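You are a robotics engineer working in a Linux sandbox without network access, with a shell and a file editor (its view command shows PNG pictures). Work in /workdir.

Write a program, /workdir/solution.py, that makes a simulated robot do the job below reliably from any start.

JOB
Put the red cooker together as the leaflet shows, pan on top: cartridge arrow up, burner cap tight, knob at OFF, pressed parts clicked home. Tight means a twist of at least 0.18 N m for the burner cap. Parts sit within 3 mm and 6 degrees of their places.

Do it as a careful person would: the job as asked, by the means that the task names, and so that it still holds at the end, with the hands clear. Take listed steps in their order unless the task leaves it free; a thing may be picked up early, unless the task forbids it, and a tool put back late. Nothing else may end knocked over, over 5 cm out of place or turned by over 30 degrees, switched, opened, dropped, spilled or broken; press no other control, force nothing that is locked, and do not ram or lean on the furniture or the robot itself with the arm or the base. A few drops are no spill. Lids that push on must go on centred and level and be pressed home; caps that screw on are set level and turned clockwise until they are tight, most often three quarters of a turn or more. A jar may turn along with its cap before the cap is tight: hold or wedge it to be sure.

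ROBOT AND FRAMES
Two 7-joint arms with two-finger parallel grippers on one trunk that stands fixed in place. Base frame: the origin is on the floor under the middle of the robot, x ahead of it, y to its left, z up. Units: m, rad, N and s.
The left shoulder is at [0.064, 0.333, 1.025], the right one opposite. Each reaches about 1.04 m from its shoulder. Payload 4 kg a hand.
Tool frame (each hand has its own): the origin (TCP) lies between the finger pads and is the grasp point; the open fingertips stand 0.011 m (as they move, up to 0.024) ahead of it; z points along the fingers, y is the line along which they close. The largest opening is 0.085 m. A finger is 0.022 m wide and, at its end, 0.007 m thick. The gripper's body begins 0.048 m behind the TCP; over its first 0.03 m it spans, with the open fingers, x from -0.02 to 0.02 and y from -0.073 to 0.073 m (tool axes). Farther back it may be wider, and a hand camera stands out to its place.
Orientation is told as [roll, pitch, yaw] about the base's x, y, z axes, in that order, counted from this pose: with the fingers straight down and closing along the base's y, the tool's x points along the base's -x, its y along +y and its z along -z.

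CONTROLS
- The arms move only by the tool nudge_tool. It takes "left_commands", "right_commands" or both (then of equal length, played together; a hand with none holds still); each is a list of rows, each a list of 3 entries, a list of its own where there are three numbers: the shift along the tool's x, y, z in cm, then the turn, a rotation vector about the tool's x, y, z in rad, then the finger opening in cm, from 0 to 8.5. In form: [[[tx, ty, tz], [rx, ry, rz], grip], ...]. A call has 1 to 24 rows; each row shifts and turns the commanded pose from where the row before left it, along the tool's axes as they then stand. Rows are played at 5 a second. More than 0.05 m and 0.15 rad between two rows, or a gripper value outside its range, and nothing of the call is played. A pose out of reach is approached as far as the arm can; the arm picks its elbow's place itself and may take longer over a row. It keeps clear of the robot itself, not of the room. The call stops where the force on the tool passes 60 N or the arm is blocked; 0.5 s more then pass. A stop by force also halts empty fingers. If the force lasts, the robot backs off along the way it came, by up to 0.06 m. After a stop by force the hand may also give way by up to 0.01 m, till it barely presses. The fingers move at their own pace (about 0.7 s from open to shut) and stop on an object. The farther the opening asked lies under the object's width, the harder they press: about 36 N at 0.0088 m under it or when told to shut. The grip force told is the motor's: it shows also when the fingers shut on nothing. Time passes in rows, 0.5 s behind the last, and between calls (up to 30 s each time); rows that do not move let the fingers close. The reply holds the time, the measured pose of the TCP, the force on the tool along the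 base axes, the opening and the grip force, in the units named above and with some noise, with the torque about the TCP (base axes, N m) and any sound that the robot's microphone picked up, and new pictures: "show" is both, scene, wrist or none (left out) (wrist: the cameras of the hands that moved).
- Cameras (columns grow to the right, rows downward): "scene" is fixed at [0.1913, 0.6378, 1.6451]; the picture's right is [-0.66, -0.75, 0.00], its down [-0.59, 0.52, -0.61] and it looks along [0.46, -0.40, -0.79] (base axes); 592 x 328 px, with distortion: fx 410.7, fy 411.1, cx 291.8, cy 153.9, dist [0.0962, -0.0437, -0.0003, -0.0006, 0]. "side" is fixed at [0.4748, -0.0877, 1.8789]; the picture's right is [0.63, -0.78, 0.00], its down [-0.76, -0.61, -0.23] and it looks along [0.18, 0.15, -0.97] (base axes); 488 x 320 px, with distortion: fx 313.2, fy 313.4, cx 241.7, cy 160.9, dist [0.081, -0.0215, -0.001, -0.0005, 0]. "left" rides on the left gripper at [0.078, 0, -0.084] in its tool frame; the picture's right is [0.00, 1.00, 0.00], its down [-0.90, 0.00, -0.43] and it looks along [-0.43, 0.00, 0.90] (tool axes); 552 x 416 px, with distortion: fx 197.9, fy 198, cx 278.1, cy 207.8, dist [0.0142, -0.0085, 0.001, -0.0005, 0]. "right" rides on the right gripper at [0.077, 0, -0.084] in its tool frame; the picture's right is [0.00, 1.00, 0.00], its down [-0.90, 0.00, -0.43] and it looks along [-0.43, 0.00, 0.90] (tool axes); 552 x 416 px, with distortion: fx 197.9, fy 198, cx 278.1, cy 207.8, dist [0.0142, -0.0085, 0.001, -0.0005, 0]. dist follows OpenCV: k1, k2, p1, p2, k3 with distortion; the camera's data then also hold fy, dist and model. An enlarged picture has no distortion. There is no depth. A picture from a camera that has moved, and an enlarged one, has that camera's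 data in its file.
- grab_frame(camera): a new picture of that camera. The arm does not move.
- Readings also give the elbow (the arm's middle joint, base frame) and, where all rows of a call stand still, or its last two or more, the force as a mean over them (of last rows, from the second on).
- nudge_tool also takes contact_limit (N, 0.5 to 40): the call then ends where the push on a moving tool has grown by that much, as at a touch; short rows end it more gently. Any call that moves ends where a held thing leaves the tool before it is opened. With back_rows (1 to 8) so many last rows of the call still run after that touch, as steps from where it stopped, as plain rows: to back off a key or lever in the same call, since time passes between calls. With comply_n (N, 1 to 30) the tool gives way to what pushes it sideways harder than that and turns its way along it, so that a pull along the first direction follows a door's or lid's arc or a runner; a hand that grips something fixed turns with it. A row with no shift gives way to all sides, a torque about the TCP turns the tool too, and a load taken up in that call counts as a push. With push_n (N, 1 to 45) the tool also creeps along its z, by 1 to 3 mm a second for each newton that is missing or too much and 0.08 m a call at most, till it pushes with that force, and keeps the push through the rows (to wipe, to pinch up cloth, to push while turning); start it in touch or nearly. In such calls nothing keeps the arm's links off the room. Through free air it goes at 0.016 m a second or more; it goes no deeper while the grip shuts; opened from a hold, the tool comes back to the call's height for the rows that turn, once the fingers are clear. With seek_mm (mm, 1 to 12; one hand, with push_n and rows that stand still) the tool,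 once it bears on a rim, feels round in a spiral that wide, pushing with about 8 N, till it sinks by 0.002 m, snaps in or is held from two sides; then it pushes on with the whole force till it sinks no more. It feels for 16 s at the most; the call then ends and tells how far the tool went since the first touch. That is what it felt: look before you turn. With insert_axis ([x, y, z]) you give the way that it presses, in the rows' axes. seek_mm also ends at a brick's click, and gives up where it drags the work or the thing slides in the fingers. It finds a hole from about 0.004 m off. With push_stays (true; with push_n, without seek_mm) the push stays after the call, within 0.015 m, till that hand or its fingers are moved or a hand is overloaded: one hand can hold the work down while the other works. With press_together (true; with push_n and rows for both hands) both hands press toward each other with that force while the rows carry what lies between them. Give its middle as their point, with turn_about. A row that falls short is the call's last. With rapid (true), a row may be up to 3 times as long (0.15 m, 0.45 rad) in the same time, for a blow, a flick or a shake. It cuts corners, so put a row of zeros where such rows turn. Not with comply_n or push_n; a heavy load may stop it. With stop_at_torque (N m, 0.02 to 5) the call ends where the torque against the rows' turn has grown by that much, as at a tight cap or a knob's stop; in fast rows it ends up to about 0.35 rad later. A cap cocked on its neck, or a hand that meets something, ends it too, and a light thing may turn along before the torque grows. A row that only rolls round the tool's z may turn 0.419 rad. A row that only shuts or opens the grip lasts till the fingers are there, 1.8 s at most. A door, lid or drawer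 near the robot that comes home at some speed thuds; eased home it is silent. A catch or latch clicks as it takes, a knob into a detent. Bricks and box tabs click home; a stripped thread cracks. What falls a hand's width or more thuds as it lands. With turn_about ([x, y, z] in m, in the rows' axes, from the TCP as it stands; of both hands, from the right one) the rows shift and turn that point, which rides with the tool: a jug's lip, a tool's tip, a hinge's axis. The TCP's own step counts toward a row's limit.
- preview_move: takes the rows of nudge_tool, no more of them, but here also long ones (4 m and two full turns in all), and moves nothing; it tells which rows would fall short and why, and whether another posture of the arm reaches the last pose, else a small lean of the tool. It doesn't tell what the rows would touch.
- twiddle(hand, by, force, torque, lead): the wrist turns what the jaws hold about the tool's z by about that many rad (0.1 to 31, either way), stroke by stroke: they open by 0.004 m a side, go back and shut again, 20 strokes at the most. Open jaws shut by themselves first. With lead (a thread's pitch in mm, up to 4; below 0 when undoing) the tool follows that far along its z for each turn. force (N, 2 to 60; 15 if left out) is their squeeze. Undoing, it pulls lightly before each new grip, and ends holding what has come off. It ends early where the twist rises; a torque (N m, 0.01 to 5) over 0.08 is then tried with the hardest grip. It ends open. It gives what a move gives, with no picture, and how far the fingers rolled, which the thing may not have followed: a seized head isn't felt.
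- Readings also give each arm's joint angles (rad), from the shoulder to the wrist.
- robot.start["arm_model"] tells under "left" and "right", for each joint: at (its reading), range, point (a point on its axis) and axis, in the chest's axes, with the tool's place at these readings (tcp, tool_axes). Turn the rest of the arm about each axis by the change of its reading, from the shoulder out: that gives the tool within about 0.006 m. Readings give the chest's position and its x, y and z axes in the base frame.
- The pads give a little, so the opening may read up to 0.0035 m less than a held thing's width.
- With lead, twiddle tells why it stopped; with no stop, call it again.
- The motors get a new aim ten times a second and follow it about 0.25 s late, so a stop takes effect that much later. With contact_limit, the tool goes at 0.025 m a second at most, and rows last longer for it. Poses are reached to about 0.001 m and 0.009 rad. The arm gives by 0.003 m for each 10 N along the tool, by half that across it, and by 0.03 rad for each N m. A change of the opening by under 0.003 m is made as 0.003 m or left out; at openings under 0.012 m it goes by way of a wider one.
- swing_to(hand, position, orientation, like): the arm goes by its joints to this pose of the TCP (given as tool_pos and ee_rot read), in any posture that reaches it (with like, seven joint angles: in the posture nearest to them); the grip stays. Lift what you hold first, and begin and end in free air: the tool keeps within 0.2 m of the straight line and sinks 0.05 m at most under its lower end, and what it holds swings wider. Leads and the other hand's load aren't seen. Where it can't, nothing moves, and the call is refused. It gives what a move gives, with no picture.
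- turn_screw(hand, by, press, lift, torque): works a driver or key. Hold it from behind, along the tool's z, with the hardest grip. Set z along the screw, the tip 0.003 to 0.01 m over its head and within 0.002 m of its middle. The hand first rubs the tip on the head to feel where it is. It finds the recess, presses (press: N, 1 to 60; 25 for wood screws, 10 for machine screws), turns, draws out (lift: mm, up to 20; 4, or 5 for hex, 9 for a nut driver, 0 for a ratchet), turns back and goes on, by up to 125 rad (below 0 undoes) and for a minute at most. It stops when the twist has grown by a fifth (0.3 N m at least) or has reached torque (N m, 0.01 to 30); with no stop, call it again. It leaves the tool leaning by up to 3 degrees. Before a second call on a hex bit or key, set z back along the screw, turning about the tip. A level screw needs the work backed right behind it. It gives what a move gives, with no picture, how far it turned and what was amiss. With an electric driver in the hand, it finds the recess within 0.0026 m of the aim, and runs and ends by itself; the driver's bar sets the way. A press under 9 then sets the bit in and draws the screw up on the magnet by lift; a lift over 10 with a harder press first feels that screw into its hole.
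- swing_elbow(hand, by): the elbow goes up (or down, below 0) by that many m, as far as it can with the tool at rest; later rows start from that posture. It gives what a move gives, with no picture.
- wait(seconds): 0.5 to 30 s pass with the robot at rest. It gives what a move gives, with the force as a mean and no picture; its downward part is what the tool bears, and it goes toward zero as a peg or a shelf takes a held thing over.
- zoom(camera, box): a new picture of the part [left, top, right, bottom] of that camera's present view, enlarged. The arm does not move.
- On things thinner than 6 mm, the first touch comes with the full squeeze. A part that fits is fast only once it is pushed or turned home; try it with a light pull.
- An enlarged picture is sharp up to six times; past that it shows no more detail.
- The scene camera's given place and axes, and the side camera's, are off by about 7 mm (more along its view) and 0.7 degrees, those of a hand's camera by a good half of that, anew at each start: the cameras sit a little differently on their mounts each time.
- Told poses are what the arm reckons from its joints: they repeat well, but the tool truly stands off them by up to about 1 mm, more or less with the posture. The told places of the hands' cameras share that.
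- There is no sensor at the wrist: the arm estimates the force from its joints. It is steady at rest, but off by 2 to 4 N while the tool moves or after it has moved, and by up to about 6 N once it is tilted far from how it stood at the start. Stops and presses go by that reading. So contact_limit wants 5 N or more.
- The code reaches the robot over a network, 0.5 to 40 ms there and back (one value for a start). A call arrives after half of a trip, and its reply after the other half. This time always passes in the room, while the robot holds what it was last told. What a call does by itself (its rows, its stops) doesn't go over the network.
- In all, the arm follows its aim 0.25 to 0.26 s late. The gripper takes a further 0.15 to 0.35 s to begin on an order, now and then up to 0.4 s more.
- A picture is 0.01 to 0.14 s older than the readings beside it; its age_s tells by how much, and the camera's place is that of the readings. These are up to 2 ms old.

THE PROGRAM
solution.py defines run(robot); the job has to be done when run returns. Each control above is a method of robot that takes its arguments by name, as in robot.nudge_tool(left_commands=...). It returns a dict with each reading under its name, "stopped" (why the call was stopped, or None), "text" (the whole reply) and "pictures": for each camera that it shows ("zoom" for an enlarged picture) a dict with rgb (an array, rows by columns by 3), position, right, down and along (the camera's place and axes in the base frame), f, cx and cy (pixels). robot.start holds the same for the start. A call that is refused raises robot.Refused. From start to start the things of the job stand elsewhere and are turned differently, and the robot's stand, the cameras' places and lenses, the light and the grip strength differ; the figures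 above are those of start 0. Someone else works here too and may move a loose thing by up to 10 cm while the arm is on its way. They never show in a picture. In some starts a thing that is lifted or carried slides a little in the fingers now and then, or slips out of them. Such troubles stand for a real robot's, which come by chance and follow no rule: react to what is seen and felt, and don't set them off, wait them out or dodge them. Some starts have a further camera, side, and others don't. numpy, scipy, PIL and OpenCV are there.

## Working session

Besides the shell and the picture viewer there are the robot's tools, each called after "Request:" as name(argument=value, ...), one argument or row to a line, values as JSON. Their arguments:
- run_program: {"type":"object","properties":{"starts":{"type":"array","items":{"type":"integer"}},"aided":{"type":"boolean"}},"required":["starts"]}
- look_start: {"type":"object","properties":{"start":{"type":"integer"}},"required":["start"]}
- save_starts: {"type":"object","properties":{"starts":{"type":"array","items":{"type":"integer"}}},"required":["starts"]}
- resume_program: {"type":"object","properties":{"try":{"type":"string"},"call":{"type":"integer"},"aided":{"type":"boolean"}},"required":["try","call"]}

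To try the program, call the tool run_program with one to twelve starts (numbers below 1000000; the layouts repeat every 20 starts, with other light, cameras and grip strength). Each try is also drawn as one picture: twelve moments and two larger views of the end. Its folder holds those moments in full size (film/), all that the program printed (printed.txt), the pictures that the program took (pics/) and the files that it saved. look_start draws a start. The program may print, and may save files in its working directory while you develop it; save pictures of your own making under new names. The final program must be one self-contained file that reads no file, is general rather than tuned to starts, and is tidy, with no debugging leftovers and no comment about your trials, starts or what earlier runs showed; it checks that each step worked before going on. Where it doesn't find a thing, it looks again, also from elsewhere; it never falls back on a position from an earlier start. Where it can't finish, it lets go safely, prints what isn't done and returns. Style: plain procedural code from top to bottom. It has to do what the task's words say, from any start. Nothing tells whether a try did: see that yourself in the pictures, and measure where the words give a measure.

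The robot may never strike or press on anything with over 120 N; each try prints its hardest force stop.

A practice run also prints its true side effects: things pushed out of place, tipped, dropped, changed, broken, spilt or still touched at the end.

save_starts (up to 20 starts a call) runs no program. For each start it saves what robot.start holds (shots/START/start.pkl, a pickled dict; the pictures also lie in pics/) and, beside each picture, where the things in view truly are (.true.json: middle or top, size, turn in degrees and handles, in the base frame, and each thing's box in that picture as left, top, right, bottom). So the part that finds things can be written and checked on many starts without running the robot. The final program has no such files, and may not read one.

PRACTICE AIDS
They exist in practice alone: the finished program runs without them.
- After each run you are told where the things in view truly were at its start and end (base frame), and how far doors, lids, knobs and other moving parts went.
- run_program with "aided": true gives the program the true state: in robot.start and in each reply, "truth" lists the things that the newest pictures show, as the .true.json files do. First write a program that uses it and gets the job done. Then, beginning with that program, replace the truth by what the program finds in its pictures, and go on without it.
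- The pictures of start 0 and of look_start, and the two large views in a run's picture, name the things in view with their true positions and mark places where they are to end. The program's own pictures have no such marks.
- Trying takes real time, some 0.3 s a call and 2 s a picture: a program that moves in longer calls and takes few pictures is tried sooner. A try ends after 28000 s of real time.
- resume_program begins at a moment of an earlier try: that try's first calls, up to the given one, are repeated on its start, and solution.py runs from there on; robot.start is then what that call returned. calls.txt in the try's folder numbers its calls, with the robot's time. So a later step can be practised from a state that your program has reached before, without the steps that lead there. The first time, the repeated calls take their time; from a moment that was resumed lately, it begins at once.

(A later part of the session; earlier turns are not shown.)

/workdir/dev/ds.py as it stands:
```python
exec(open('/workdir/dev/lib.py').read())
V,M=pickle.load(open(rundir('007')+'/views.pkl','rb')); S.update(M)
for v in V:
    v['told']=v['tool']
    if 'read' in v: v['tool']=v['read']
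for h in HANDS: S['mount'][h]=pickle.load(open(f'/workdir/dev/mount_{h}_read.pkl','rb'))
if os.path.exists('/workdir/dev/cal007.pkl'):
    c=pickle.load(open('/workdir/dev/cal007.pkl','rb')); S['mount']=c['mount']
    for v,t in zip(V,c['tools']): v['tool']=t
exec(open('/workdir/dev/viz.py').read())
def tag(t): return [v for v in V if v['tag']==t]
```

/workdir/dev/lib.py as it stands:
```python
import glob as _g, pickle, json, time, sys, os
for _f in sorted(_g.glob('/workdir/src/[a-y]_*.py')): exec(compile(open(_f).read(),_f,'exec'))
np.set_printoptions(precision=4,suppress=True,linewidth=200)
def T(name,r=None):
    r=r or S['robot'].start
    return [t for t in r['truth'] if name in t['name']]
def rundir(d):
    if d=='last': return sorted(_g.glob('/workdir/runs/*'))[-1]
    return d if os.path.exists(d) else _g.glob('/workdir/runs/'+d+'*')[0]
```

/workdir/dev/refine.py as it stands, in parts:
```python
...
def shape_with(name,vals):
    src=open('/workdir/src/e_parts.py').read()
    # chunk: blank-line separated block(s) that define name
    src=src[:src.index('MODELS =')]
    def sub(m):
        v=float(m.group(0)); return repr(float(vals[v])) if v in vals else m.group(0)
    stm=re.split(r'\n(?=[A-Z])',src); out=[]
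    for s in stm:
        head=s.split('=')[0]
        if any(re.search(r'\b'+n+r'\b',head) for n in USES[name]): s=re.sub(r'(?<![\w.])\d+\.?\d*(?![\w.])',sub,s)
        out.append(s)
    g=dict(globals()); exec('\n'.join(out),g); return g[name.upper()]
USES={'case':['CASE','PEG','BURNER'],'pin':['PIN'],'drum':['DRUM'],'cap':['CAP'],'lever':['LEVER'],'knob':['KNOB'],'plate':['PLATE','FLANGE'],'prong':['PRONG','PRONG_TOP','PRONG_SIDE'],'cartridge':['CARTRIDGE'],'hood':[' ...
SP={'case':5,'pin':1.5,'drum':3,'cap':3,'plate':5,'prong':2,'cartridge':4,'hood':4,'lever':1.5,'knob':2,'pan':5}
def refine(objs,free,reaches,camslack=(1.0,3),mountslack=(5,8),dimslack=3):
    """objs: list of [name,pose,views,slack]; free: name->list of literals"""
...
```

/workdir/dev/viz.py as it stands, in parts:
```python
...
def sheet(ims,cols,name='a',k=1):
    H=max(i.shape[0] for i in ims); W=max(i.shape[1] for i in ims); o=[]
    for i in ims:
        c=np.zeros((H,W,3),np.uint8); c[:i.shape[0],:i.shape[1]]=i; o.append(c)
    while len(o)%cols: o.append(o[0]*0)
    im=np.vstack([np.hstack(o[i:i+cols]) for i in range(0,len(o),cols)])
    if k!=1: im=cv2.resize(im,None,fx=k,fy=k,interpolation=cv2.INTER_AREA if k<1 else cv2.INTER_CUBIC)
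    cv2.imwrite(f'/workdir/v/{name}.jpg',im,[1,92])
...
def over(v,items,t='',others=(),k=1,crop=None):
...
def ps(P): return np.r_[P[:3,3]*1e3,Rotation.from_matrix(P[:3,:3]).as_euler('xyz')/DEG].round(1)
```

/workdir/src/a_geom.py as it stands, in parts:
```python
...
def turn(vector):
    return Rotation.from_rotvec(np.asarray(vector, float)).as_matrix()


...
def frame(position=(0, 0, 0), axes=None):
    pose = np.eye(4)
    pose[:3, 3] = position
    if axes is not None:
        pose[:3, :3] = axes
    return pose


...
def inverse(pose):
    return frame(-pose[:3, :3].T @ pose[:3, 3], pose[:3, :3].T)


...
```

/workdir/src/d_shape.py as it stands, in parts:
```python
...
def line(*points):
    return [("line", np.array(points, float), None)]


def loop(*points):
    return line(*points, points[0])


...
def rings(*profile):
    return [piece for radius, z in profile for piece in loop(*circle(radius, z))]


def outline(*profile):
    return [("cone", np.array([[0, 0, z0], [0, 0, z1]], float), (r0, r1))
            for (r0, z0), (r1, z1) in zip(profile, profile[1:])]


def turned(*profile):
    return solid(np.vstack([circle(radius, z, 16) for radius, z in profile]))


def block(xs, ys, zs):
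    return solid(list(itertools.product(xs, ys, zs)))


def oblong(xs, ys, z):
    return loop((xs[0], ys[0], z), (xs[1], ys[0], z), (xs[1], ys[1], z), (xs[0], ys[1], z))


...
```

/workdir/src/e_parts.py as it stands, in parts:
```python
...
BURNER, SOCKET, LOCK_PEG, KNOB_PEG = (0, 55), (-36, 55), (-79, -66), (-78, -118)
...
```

View /workdir/v/a.jpg

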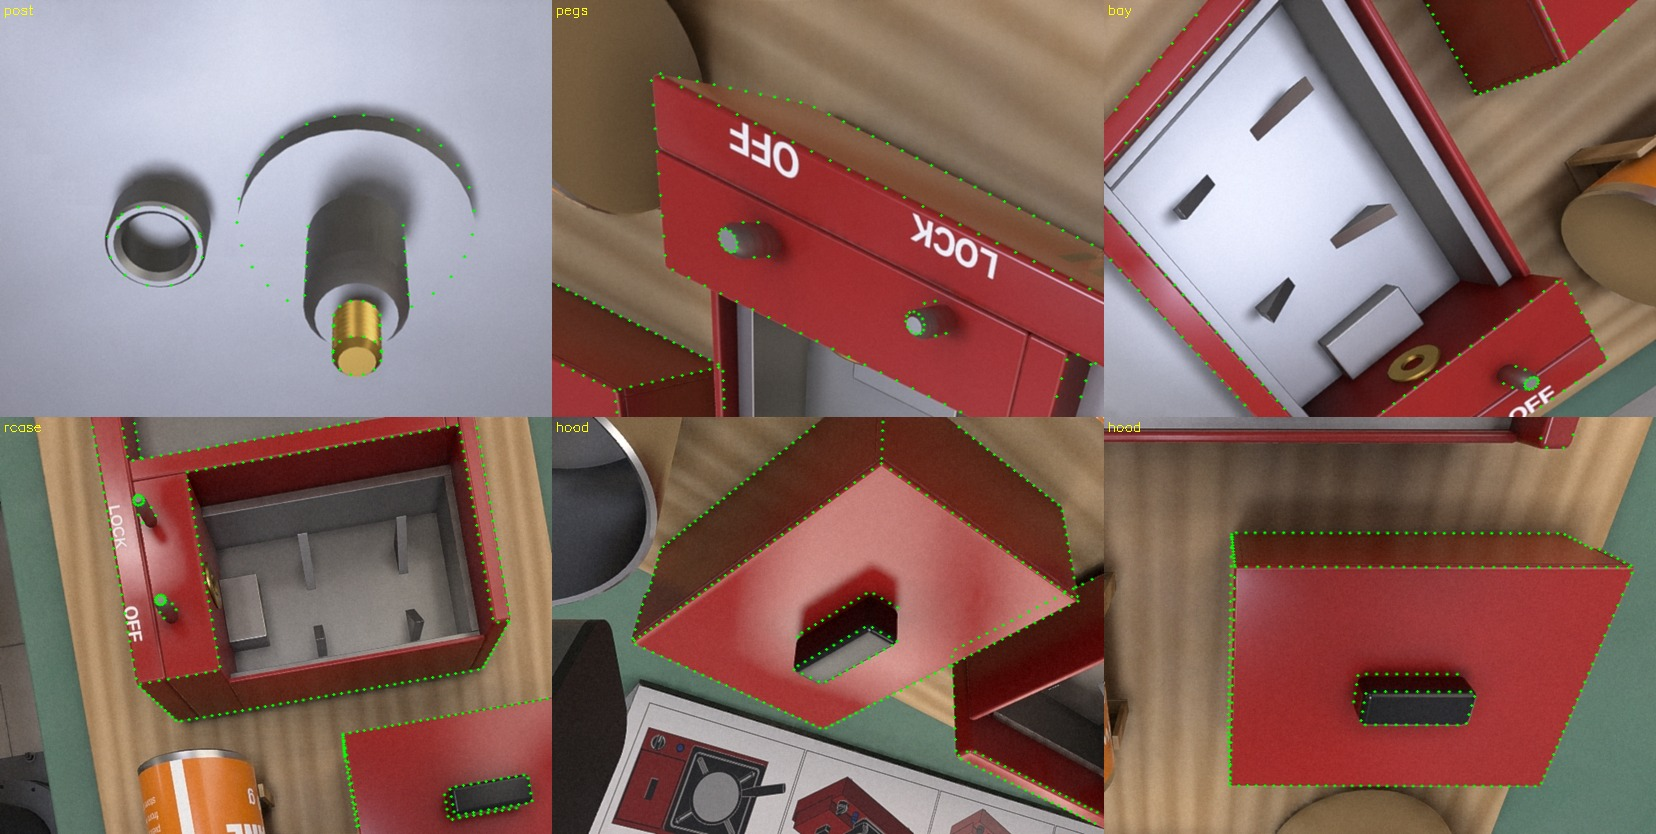

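```bash
cd /workdir; python3 - <<'E'
import re
s=open('src/e_parts.py').read()
a=s.index('BURNER,'); b=s.index('PIN =')
s=s[:a]+'''BURNER, SOCKET, LOCK_PEG, KNOB_PEG = (0, 55), (-36.5, 55), (-79.5, -65.5), (-77, -117)
DECK, WELL_FLOOR = 61, 39.5
PEG = turned((3.9, DECK), (3.9, 70), (2.5, 75)) + outline((3.9, DECK), (3.9, 70)) + rings((2.5, 75))
CASE = (block((-102, 102), (-42, 150), (7, WELL_FLOOR))
        + block((-102, -86), (-42, 150), (7, DECK)) + block((86, 102), (-42, 150), (7, DECK))
        + block((-86, 86), (141, 150), (7, DECK)) + block((-86, 86), (-42, -31), (7, DECK))
        + block((-102, -56.5), (-150, -42), (7, DECK)) + block((92.5, 102), (-150, -42), (7, DECK))
        + block((-56.5, 92.5), (-150, -142), (7, 38)) + block((-56.5, 92.5), (-150, -42), (7, 11))
        + loop(*[(x, y, DECK) for x, y in ((92.5, -149.7), (101.7, -149.7), (101.7, 149.7), (-101.7, 149.7),
                                           (-101.7, -149.7), (-56.5, -149.7), (-56.5, -42), (92.5, -42))])
        + oblong((-86, 86), (-31, 141), DECK) + oblong((-86, 86), (-31, 141), WELL_FLOOR)
        + oblong((-101.7, 101.7), (-149.7, 149.7), 7)
        + [piece for x in (-101.7, 101.7) for y in (-149.7, 149.7) for piece in line((x, y, 7), (x, y, DECK))]
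        + at(turned((22, WELL_FLOOR), (22, 44)) + turned((9, 44), (9, 67), (6.5, 71)) + turned((4, 71), (4, 81), (3, 83))
             + outline((9, 44), (9, 67)) + outline((4, 71), (4, 81))
             + rings((22, WELL_FLOOR), (22, 44), (6.5, 71), (3, 83)), (*BURNER, 0))
        + at(turned((9.2, WELL_FLOOR), (9.2, 48)) + outline((9.2, WELL_FLOOR), (9.2, 48))
             + rings((8.7, 49), (6.3, 47.5)), (*SOCKET, 0))
        + at(PEG, (*LOCK_PEG, 0)) + at(PEG, (*KNOB_PEG, 0)))

'''+s[b:]
s=s.replace('68','70.1')
open('src/e_parts.py','w').write(s)
s=open('dev/refine.py').read().replace("'CASE','PEG'","'CASE','DECK','PEG'"); open('dev/refine.py','w').write(s)
E
cat > dev/t2.py <<'E'
exec(open('/workdir/dev/ds.py').read()); exec(open('/workdir/dev/refine.py').read())
for v in V: v['tool']=v.get('read',v['told'])
C=frame([0.685,0.075,0.752])
lev=[2,2,.1,.05,.05,1]
def lying(c,yaw,h): 
    R=turn(EZ*yaw*DEG)@turn(EY*np.pi/2); return frame(np.array(c)-R[:,2]*h/2,R)
objs=[['case',C,sum([tag(t) for t in('case','well','post','bay','pegs','rcase')],[]),[1,1,.03,.02,.02,.5]],
 ['hood',frame([0.76,-0.165,0.752],turn(EZ*np.pi)),tag('hood'),lev],
 ['plate',frame([0.725,0.481,0.752],turn(EZ*102*DEG)),tag('plate')+tag('slot'),lev],
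 ['prong',frame([0.68,0.286,0.752],turn(EZ*-90*DEG)),tag('prong'),lev],
 ['prong',frame([0.725,0.286,0.752],turn(EZ*-90*DEG)),tag('prong'),lev],
 ['drum',frame([0.531,0.528,0.752]),tag('drum'),lev],['cap',frame([0.551,0.409,0.752]),tag('cap'),lev],
 ['knob',frame([0.56,0.34,0.752],turn(EZ*-130*DEG)),tag('knob'),[2,2,.1,.05,.05,10]],
 ['lever',lying([0.505,0.304,0.749],-66-90+90,0.024),tag('lever'),[2,2,.1,2,2,10]],
 ['pin',lying([0.634,0.341,0.758],-149+90,0.04),tag('pin'),[2,2,.1,2,2,10]],
 ['cartridge',frame([0.599,-0.183+0.0675,0.786],np.array([[0,0,1],[-1,0,0],[0,-1,0]]).T),tag('cart'),[2,2,.5,1,10,1]],
 ['pan',frame([0.77,-0.31,0.752],turn(EZ*np.pi)),tag('pan'),[3,3,.1,.05,.05,3]]]
refine(objs,{},(4,3,2))
mod=refine(objs,{'cartridge':[104,100,121,127,4,16,13,80,99,9,5],'pan':[65,57,60,55,58,17,9.5,45,112,6],'plate':[93,15,48,2]},(6,5,4,3))
mod=refine(objs,{'case':[101.7,149.7,86,141,31,42,56.5,92.5,61,39.5,7,22,44,9,71,6.5,3,83,4,9.2,8.7,49,6.3,47.5,55,36.5,79.5,65.5,77,117,3.9,2.5,75],'hood':[47,63,22,7.5,24,70.1,51,72.5],
'cartridge':[32.5,104,100,121,127,4,16,13,80,99,9,3,5],'pan':[65,57,60,55,58,17,9.5,45,112,6],'plate':[93,15,48,2],'prong':[33,45,24,27,50,10,16,26,39,30,15,2,4],'drum':[26,25.5,10],'cap':[27.5,12],'knob':[16,14,15.7,4.5,28,2,1.5],'lever':[9,8.8,4.2,15.5,24],'pin':[4.8,6,2,32,3.5,35,1]},(3,2.5,2,1.5,1,1),dimslack=1.5)
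for h in HANDS: print(h,ps(inverse(S['told_mount'][h])@S['mount'][h]))
pickle.dump({'mount':S['mount'],'tools':[v['tool'] for v in V]},open('/workdir/dev/cal007.pkl','wb'))
sheet([over(tag(t)[i],[(mod[objs[j][0]],objs[j][1])],t,k=2,crop=400) for t,i,j in(('plate',1,2),('prong',4,3),('drum',1,5),('cap',0,6),('knob',0,7),('lever',0,8),('pin',1,9),('cart',3,10),('cart',0,10),('pan',4,11),('pan',5,11),('pan',0,11))],4)
E
time python3 dev/t2.py | tail -26
```

```text
pan [ 770.4 -311.3  752.2    0.     0.  -180. ]
case 0.81 101.7>101.7 149.7>150.0 86>85.9 141>140.9 31>30.8 42>42.0 56.5>56.4 92.5>92.5 61>60.8 39.5>39.4 7>7.1 22>22.0 44>45.3 9>8.9 71>71.0 6.5>7.0 3>3.0 83>83.1 4>3.9 9.2>9.2 8.7>8.7 49>49.0 6.3>7.5 47.5>49.0 55>55.0 36.5>36.6 79.5>79.6 65.5>65.7 77>77.1 117>117.2 3.9>3.9 2.5>2.5 75>74.6
cap 0.78 27.5>27.7 12>13.8
drum 0.84 26>25.8 25.5>25.5 10>9.7
lever 0.8 9>9.0 8.8>8.6 4.2>4.9 15.5>14.3 24>22.9
hood 0.85 47>46.9 63>61.2 22>21.5 7.5>7.7 24>24.0 70.1>70.1 51>50.8 72.5>72.3
pan 0.79 65>65.5 57>57.1 60>60.2 55>56.9 58>57.4 17>15.8 9.5>10.5 45>44.9 112>112.1 6>8.4
prong 0.69 33>32.9 45>44.9 24>24.2 27>27.0 50>50.0 10>10.2 16>15.9 26>26.9 39>38.5 30>30.0 15>13.1 2>1.9 4>3.8
knob 0.8 16>15.8 14>14.1 15.7>16.0 4.5>3.9 28>27.7 2>1.6 1.5>1.7
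pin 0.89 4.8>4.8 6>6.0 2>2.0 32>31.9 3.5>3.9 35>35.0 1>0.7
cartridge 0.81 32.5>32.5 104>103.7 100>98.4 121>122.6 127>125.4 4>4.3 16>16.3 13>14.8 80>77.5 99>98.3 9>9.5 3>3.3 5>4.2
plate 0.89 93>93.1 15>14.9 48>47.2 2>3.0
case [684.9  75.2 752.   -0.   -0.    0. ]
hood [ 760.  -165.5  751.5    0.    -0.1 -180. ]
plate [724.9 481.1 752.    0.   -0.  102.4]
prong [680.  285.6 752.   -0.   -0.  -90. ]
prong [725.2 285.6 752.    0.1  -0.  -89.9]
drum [530.7 528.3 751.9  -0.    0.    0.5]
cap [550.8 408.9 752.1   0.    0.   -0.5]
knob [ 559.9  339.8  752.1   -0.    -0.  -129.6]
lever [500.4 314.6 748.9  15.5  89.  -50.2]
pin [625.  358.7 758.  -10.6  89.4 -72. ]
cartridge [ 599.3 -116.1  786.2  -94.2  -88.9 -175.8]
pan [ 770.1 -310.9  752.2    0.     0.  -180. ]
left [-2.3 -3.8 -0.4  0.2  0.4 -0.6]
right [-4.6  0.6  9.1  0.3 -0.  -0.3]
real	0m35.375s
user	0m50.826s
sys	0m1.673s
```

View /workdir/v/a.jpg

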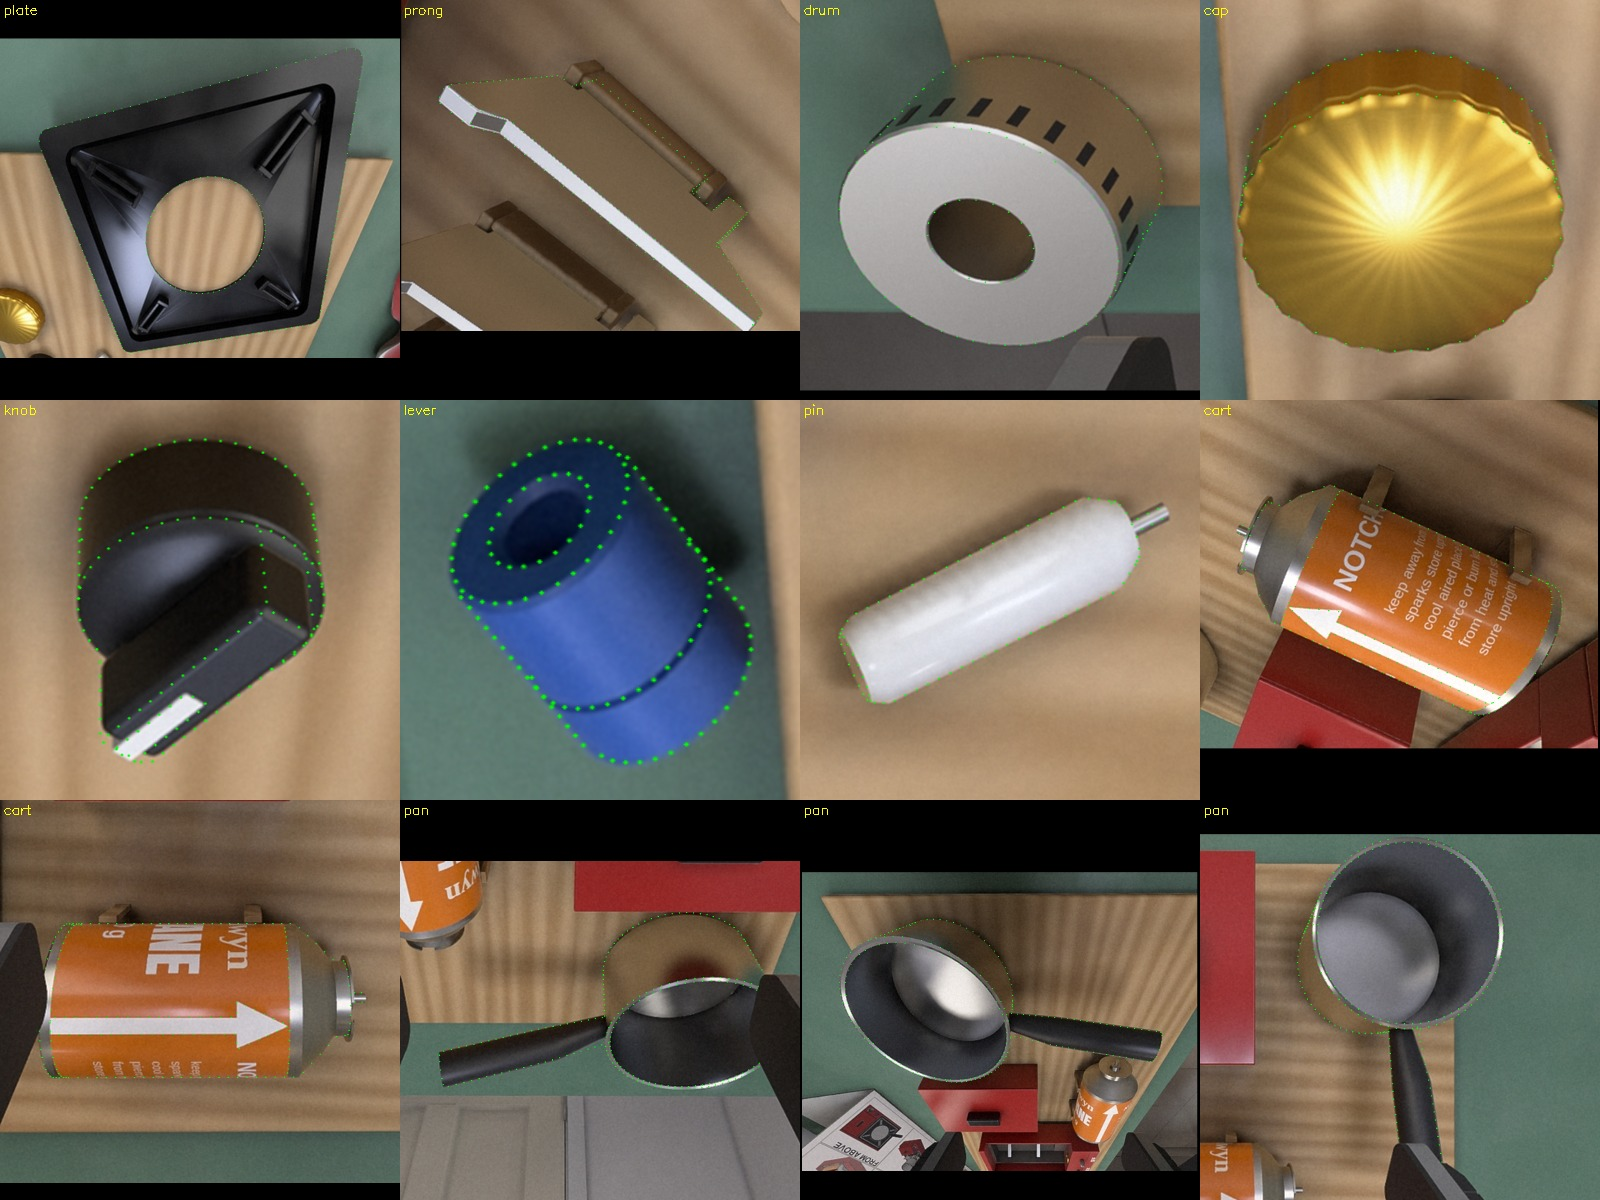

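```bash
cd /workdir; ls -la . src dev; wc -l src/*.py dev/*.py
```

```text
.:
total 44
drwxr-xr-x  9 agent agent 4096 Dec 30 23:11 .
drwxr-xr-x 22 root  root  4096 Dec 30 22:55 ..
drwxr-xr-x  2 agent agent 4096 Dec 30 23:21 dev
drwxr-xr-x  2 agent agent 4096 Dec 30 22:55 pics
drwxr-xr-x  8 agent agent 4096 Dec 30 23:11 runs
drwxr-xr-x 22 agent agent 4096 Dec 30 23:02 shots
-rw-r--r--  1 agent agent 2828 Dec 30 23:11 solution.py
drwxr-xr-x  2 agent agent 4096 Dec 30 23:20 src
drwxr-xr-x  3 agent agent 4096 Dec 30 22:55 start0
drwxr-xr-x  2 agent agent 4096 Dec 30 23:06 v

dev:
total 120
drwxr-xr-x 2 agent agent  4096 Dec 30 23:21 .
drwxr-xr-x 9 agent agent  4096 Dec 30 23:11 ..
-rw-r--r-- 1 agent agent 30178 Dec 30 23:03 all.txt
-rw-r--r-- 1 agent agent  2506 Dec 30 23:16 ba.py
-rw-r--r-- 1 agent agent  1825 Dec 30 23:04 base.py
-rw-r--r-- 1 agent agent 23852 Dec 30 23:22 cal007.pkl
-rw-r--r-- 1 agent agent   535 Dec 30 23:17 ds.py
-rw-r--r-- 1 agent agent   460 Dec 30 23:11 lib.py
-rw-r--r-- 1 agent agent  1215 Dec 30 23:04 mm.py
-rw-r--r-- 1 agent agent  1277 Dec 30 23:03 mont.py
-rw-r--r-- 1 agent agent   278 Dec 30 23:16 mount_left_read.pkl
-rw-r--r-- 1 agent agent   278 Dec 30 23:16 mount_left_told.pkl
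-rw-r--r-- 1 agent agent   278 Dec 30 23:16 mount_right_read.pkl
-rw-r--r-- 1 agent agent   278 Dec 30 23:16 mount_right_told.pkl
-rw-r--r-- 1 agent agent  3853 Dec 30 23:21 refine.py
-rw-r--r-- 1 agent agent   341 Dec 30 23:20 t1.py
-rw-r--r-- 1 agent agent  2330 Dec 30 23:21 t2.py
-rw-r--r-- 1 agent agent  3157 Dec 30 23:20 viz.py

src:
total 48
drwxr-xr-x 2 agent agent 4096 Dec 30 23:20 .
drwxr-xr-x 9 agent agent 4096 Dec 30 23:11 ..
-rw-r--r-- 1 agent agent 1771 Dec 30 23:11 a_geom.py
-rw-r--r-- 1 agent agent 5212 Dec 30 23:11 b_arm.py
-rw-r--r-- 1 agent agent 2923 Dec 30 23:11 c_cam.py
-rw-r--r-- 1 agent agent 4493 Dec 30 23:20 d_shape.py
-rw-r--r-- 1 agent agent 5558 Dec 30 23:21 e_parts.py
-rw-r--r-- 1 agent agent 8083 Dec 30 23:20 f_fit.py
   76 src/a_geom.py
  128 src/b_arm.py
   67 src/c_cam.py
  105 src/d_shape.py
   71 src/e_parts.py
  155 src/f_fit.py
   44 dev/ba.py
   39 dev/base.py
   11 dev/ds.py
    9 dev/lib.py
   27 dev/mm.py
   23 dev/mont.py
   60 dev/refine.py
    6 dev/t1.py
   24 dev/t2.py
   49 dev/viz.py
  894 total
```

```bash
cd /workdir; cat src/a_geom.py src/b_arm.py src/c_cam.py
```

```text
"""Put the small gas cooker together as its leaflet shows."""
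import itertools

import cv2
import numpy as np
from scipy.spatial import ConvexHull
from scipy.spatial.transform import Rotation

MM = 0.001
DEG = np.pi / 180
EX, EY, EZ = np.eye(3)
HANDS = ("left", "right")
FINGERS_DOWN = np.diag([-1.0, 1.0, -1.0])


# ---------------------------------------------------------------- poses

def unit(v):
    v = np.asarray(v, float)
    return v / (np.linalg.norm(v, axis=-1, keepdims=True) + 1e-12)


def wrap(angle):
    return (angle + np.pi) % (2 * np.pi) - np.pi


def turn(vector):
    return Rotation.from_rotvec(np.asarray(vector, float)).as_matrix()


def turn_vector(matrix):
    return Rotation.from_matrix(matrix[:3, :3]).as_rotvec()


def frame(position=(0, 0, 0), axes=None):
    pose = np.eye(4)
    pose[:3, 3] = position
    if axes is not None:
        pose[:3, :3] = axes
    return pose


def spin(angle):
    return frame(axes=turn(EZ * angle))


def inverse(pose):
    return frame(-pose[:3, :3].T @ pose[:3, 3], pose[:3, :3].T)


def carry(pose, points):
    return np.asarray(points) @ pose[:3, :3].T + pose[:3, 3]


def shifted(pose, shift):
    return frame(pose[:3, 3] + shift, pose[:3, :3])


def swing(a, b):
    """The shortest rotation that takes direction a to direction b."""
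    axis = np.cross(a, b)
    if np.linalg.norm(axis) < 1e-9:
        return np.eye(3) if np.dot(a, b) > 0 else turn(np.pi * unit(np.cross(a, [0.6, 0.8, 0.1])))
    return turn(unit(axis) * np.arctan2(np.linalg.norm(axis), np.dot(a, b)))


def angle_between(a, b):
    return np.arctan2(np.linalg.norm(np.cross(a, b)), np.dot(a, b))


def heading(angle):
    return np.array([np.cos(angle), np.sin(angle), 0.0])


def bearing(v):
    return np.arctan2(v[1], v[0])


# ---------------------------------------------------------------- arms

S = {}
UPPER_ARM, FOREARM, WRIST_TO_TCP = 0.4208, 0.3143, 0.3095


def call(name, **arguments):
    reply = getattr(S["robot"], name)(**arguments)
    S["read"].update({key: value for key, value in reply.items() if key != "pictures"})
    return reply


def tool_pose(hand):
    read = S["read"]
    axes = Rotation.from_euler("xyz", read[hand + "_ee_rot"]).as_matrix() @ FINGERS_DOWN
    return frame(read[hand + "_tool_pos"], axes)


def opening(hand):
    return S["read"][hand + "_width"]


def force(hand):
    return np.array(S["read"][hand + "_contact_force"])


def shoulder(hand):
    return np.array(S["robot"].start["arm_model"][hand]["point"][1]) + S["read"]["chest position"]


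def arm_state(hand, pose):
    """Stretch, wrist bend and wrist roll that a tool pose needs with the elbow up."""
    along = pose[:3, 2]
    line = pose[:3, 3] - WRIST_TO_TCP * along - shoulder(hand)
    stretch = np.linalg.norm(line)
    way = line / stretch
    cosine = (UPPER_ARM ** 2 + stretch ** 2 - FOREARM ** 2) / (2 * UPPER_ARM * stretch)
    lift = np.arccos(np.clip(cosine, -1, 1))
    elbow = UPPER_ARM * (np.cos(lift) * way + np.sin(lift) * unit(EZ - way[2] * way))
    forearm = unit(line - elbow)
    outward = unit(forearm - np.dot(forearm, along) * along)
    roll = np.arctan2(np.dot(outward, pose[:3, 1]), np.dot(outward, pose[:3, 0]))
    return stretch, angle_between(forearm, along), roll


def reach_margin(hand, pose):
    """Above zero where the arm can hold the pose; 1 is ample."""
    stretch, bend, roll = arm_state(hand, pose)
    return min((0.728 - stretch) / 0.04, (stretch - 0.3) / 0.05, (1.98 - bend) / 0.25,
               (bend - 0.4) / 0.3, (2.8 - abs(roll)) / 0.5, 1.0)


def joints_for(hand, pose):
    """Joint angles for a tool pose, with the elbow up."""
    model = S["robot"].start["arm_model"][hand]
    target = shifted(pose, -np.array(S["read"]["chest position"]))
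    axes = np.array(model["axis"])
    angles = np.array([0, 0.5, 0, 1.3, 0, 1.3, 0.0])
    angles[0] = axes[0][2] * bearing(pose[:3, 3] - shoulder(hand))
    for _ in range(60):
        chain, lines = np.eye(4), []
        for point, axis, change in zip(model["point"], axes, angles - model["at"]):
            lines.append((carry(chain, point), chain[:3, :3] @ axis))
            chain = chain @ frame(point, turn(axis * change)) @ frame(-np.array(point))
        tool = chain @ frame(model["tcp"], np.array(model["tool_axes"]).T)
        error = np.r_[target[:3, 3] - tool[:3, 3], 0.3 * turn_vector(target @ inverse(tool))]
        slope = np.array([np.r_[np.cross(a, tool[:3, 3] - p), 0.3 * a] for p, a in lines]).T
        slope[:, 2] = 0
        step = slope.T @ np.linalg.solve(slope @ slope.T + 1e-3 * np.eye(6), error)
        angles += np.clip(step, -0.3, 0.3)
    return wrap(angles)


def swing_arm(hand, pose):
    orientation = Rotation.from_matrix(pose[:3, :3] @ FINGERS_DOWN).as_euler("xyz")
    call("swing_to", hand=hand, position=pose[:3, 3].tolist(), orientation=orientation.tolist(),
         like=joints_for(hand, pose).tolist())
    S["aim"][hand] = tool_pose(hand)


def lean_and_twist(hand, pose):
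    """The tool's lean from straight down, and its twist counted round the wrist's free range."""
    lean = swing(-EZ, pose[:3, 2])
    middle = bearing(pose[:3, 3] - WRIST_TO_TCP * pose[:3, 2] - shoulder(hand))
    return turn_vector(lean), middle + wrap(bearing(lean.T @ pose[:3, 0]) - middle)


def tool_axes(lean, twist):
    """Axes of a tool whose camera side points to `twist` before it is leant."""
    return turn(lean) @ turn(EZ * (twist + np.pi)) @ FINGERS_DOWN


def path_between(hand, a, b, step=0.04, twist_step=0.13):
    (lean_a, twist_a), (lean_b, twist_b) = lean_and_twist(hand, a), lean_and_twist(hand, b)
    count = int(np.ceil(max(np.linalg.norm(b[:3, 3] - a[:3, 3]) / step, 1e-6,
                            (np.linalg.norm(lean_b - lean_a) + abs(twist_b - twist_a)) / twist_step)))
    return [frame(a[:3, 3] + t * (b[:3, 3] - a[:3, 3]),
                  tool_axes(lean_a + t * (lean_b - lean_a), twist_a + t * (twist_b - twist_a)))
            for t in np.arange(1, count + 1) / count]


def follow(hand, poses, **options):
    """Take the tool through the poses; the reply of the last call tells whether it was stopped."""
    for first in range(0, len(poses), 24):
        rows = []
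        for pose in poses[first:first + 24]:
            change = inverse(S["aim"][hand]) @ pose
            rows.append([(100 * change[:3, 3]).tolist(), turn_vector(change).tolist(), 100 * S["grip"][hand]])
            S["aim"][hand] = pose
        reply = call("nudge_tool", **{hand + "_commands": rows}, **options)
        if reply["stopped"]:
            S["aim"][hand] = tool_pose(hand)
            break
    return reply


def move(hand, *goals, step=0.04, rest=0, **options):
    poses = []
    for goal in goals:
        poses += path_between(hand, poses[-1] if poses else S["aim"][hand], goal, step)
    return follow(hand, poses + [poses[-1]] * rest, **options)


def set_grip(hand, width):
    S["grip"][hand] = float(np.clip(width, 0, 0.085))
    return follow(hand, [S["aim"][hand]])


# ---------------------------------------------------------------- hand cameras

def told_camera(picture):
    axes = np.array([picture["right"], picture["down"], picture["along"]]).T
    return frame(picture["position"], Rotation.from_matrix(axes).as_matrix())


def begin(robot):
    S.clear()
    S.update(robot=robot, read=dict(robot.start), aim={}, grip={}, told_mount={}, mount={}, lens={})
    for hand in HANDS:
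        picture = robot.start["pictures"][hand]
        S["aim"][hand] = tool_pose(hand)
        S["grip"][hand] = 0.085
        S["told_mount"][hand] = inverse(tool_pose(hand)) @ told_camera(picture)
        S["mount"][hand] = S["told_mount"][hand].copy()
        S["lens"][hand] = {key: picture[key] for key in ("f", "cx", "cy")}
        S["lens"][hand]["size"] = np.array(picture["rgb"].shape[1::-1])


def camera_pose(view):
    return view["tool"] @ S["mount"][view["hand"]]


def project(view, points):
    local = carry(inverse(camera_pose(view)), points)
    return view["f"] * local[..., :2] / np.maximum(local[..., 2:], 1e-3) + view["centre"]


def rays(view, pixels):
    flat = (np.asarray(pixels, float) - view["centre"]) / view["f"]
    return unit(np.concatenate([flat, np.ones_like(flat[..., :1])], -1)) @ camera_pose(view)[:3, :3].T


def on_level(view, pixels, height):
    eye, way = camera_pose(view)[:3, 3], rays(view, pixels)
    return eye + way * (height - eye[2]) / np.minimum(way[..., 2:], -1e-3)


def look(hand, points):
    """An enlarged picture that just holds the points."""
    lens = S["lens"][hand]
    local = carry(inverse(tool_pose(hand) @ S["told_mount"][hand]), np.reshape(points, (-1, 3)))
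    pixels = lens["f"] * local[:, :2] / np.maximum(local[:, 2:], 0.01) + [lens["cx"], lens["cy"]]
    low, high = np.clip(pixels.min(0), 0, lens["size"]), np.clip(pixels.max(0), 0, lens["size"])
    half = lens["size"] / 2 * np.clip(((high - low) / lens["size"]).max(), 1 / 6, 0.9)
    middle = np.clip((low + high) / 2, half, lens["size"] - half)
    box = [int(round(value)) for value in (*(middle - half), *(middle + half))]
    picture = S["robot"].zoom(camera=hand, box=box)["pictures"]["zoom"]
    return {"hand": hand, "rgb": picture["rgb"], "f": picture["f"],
            "centre": np.array([picture["cx"], picture["cy"]]), "opening": opening(hand),
            "tool": told_camera(picture) @ inverse(S["told_mount"][hand])}


def ball(centre, radius):
    return np.asarray(centre) + radius * np.vstack([np.eye(3), -np.eye(3)])


def looking_pose(hand, target, distance, slant, azimuth, twist):
    """Tool pose whose camera sees the target from `azimuth`, `slant` off the vertical."""
    mount = S["mount"][hand]
    sight = -(np.cos(slant) * EZ + np.sin(slant) * heading(azimuth))
    axes = tool_axes(np.zeros(3), twist)
    axes = swing(axes @ mount[:3, 2], sight) @ axes
    return frame(np.asarray(target) - distance * sight - axes @ mount[:3, 3], axes)
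```

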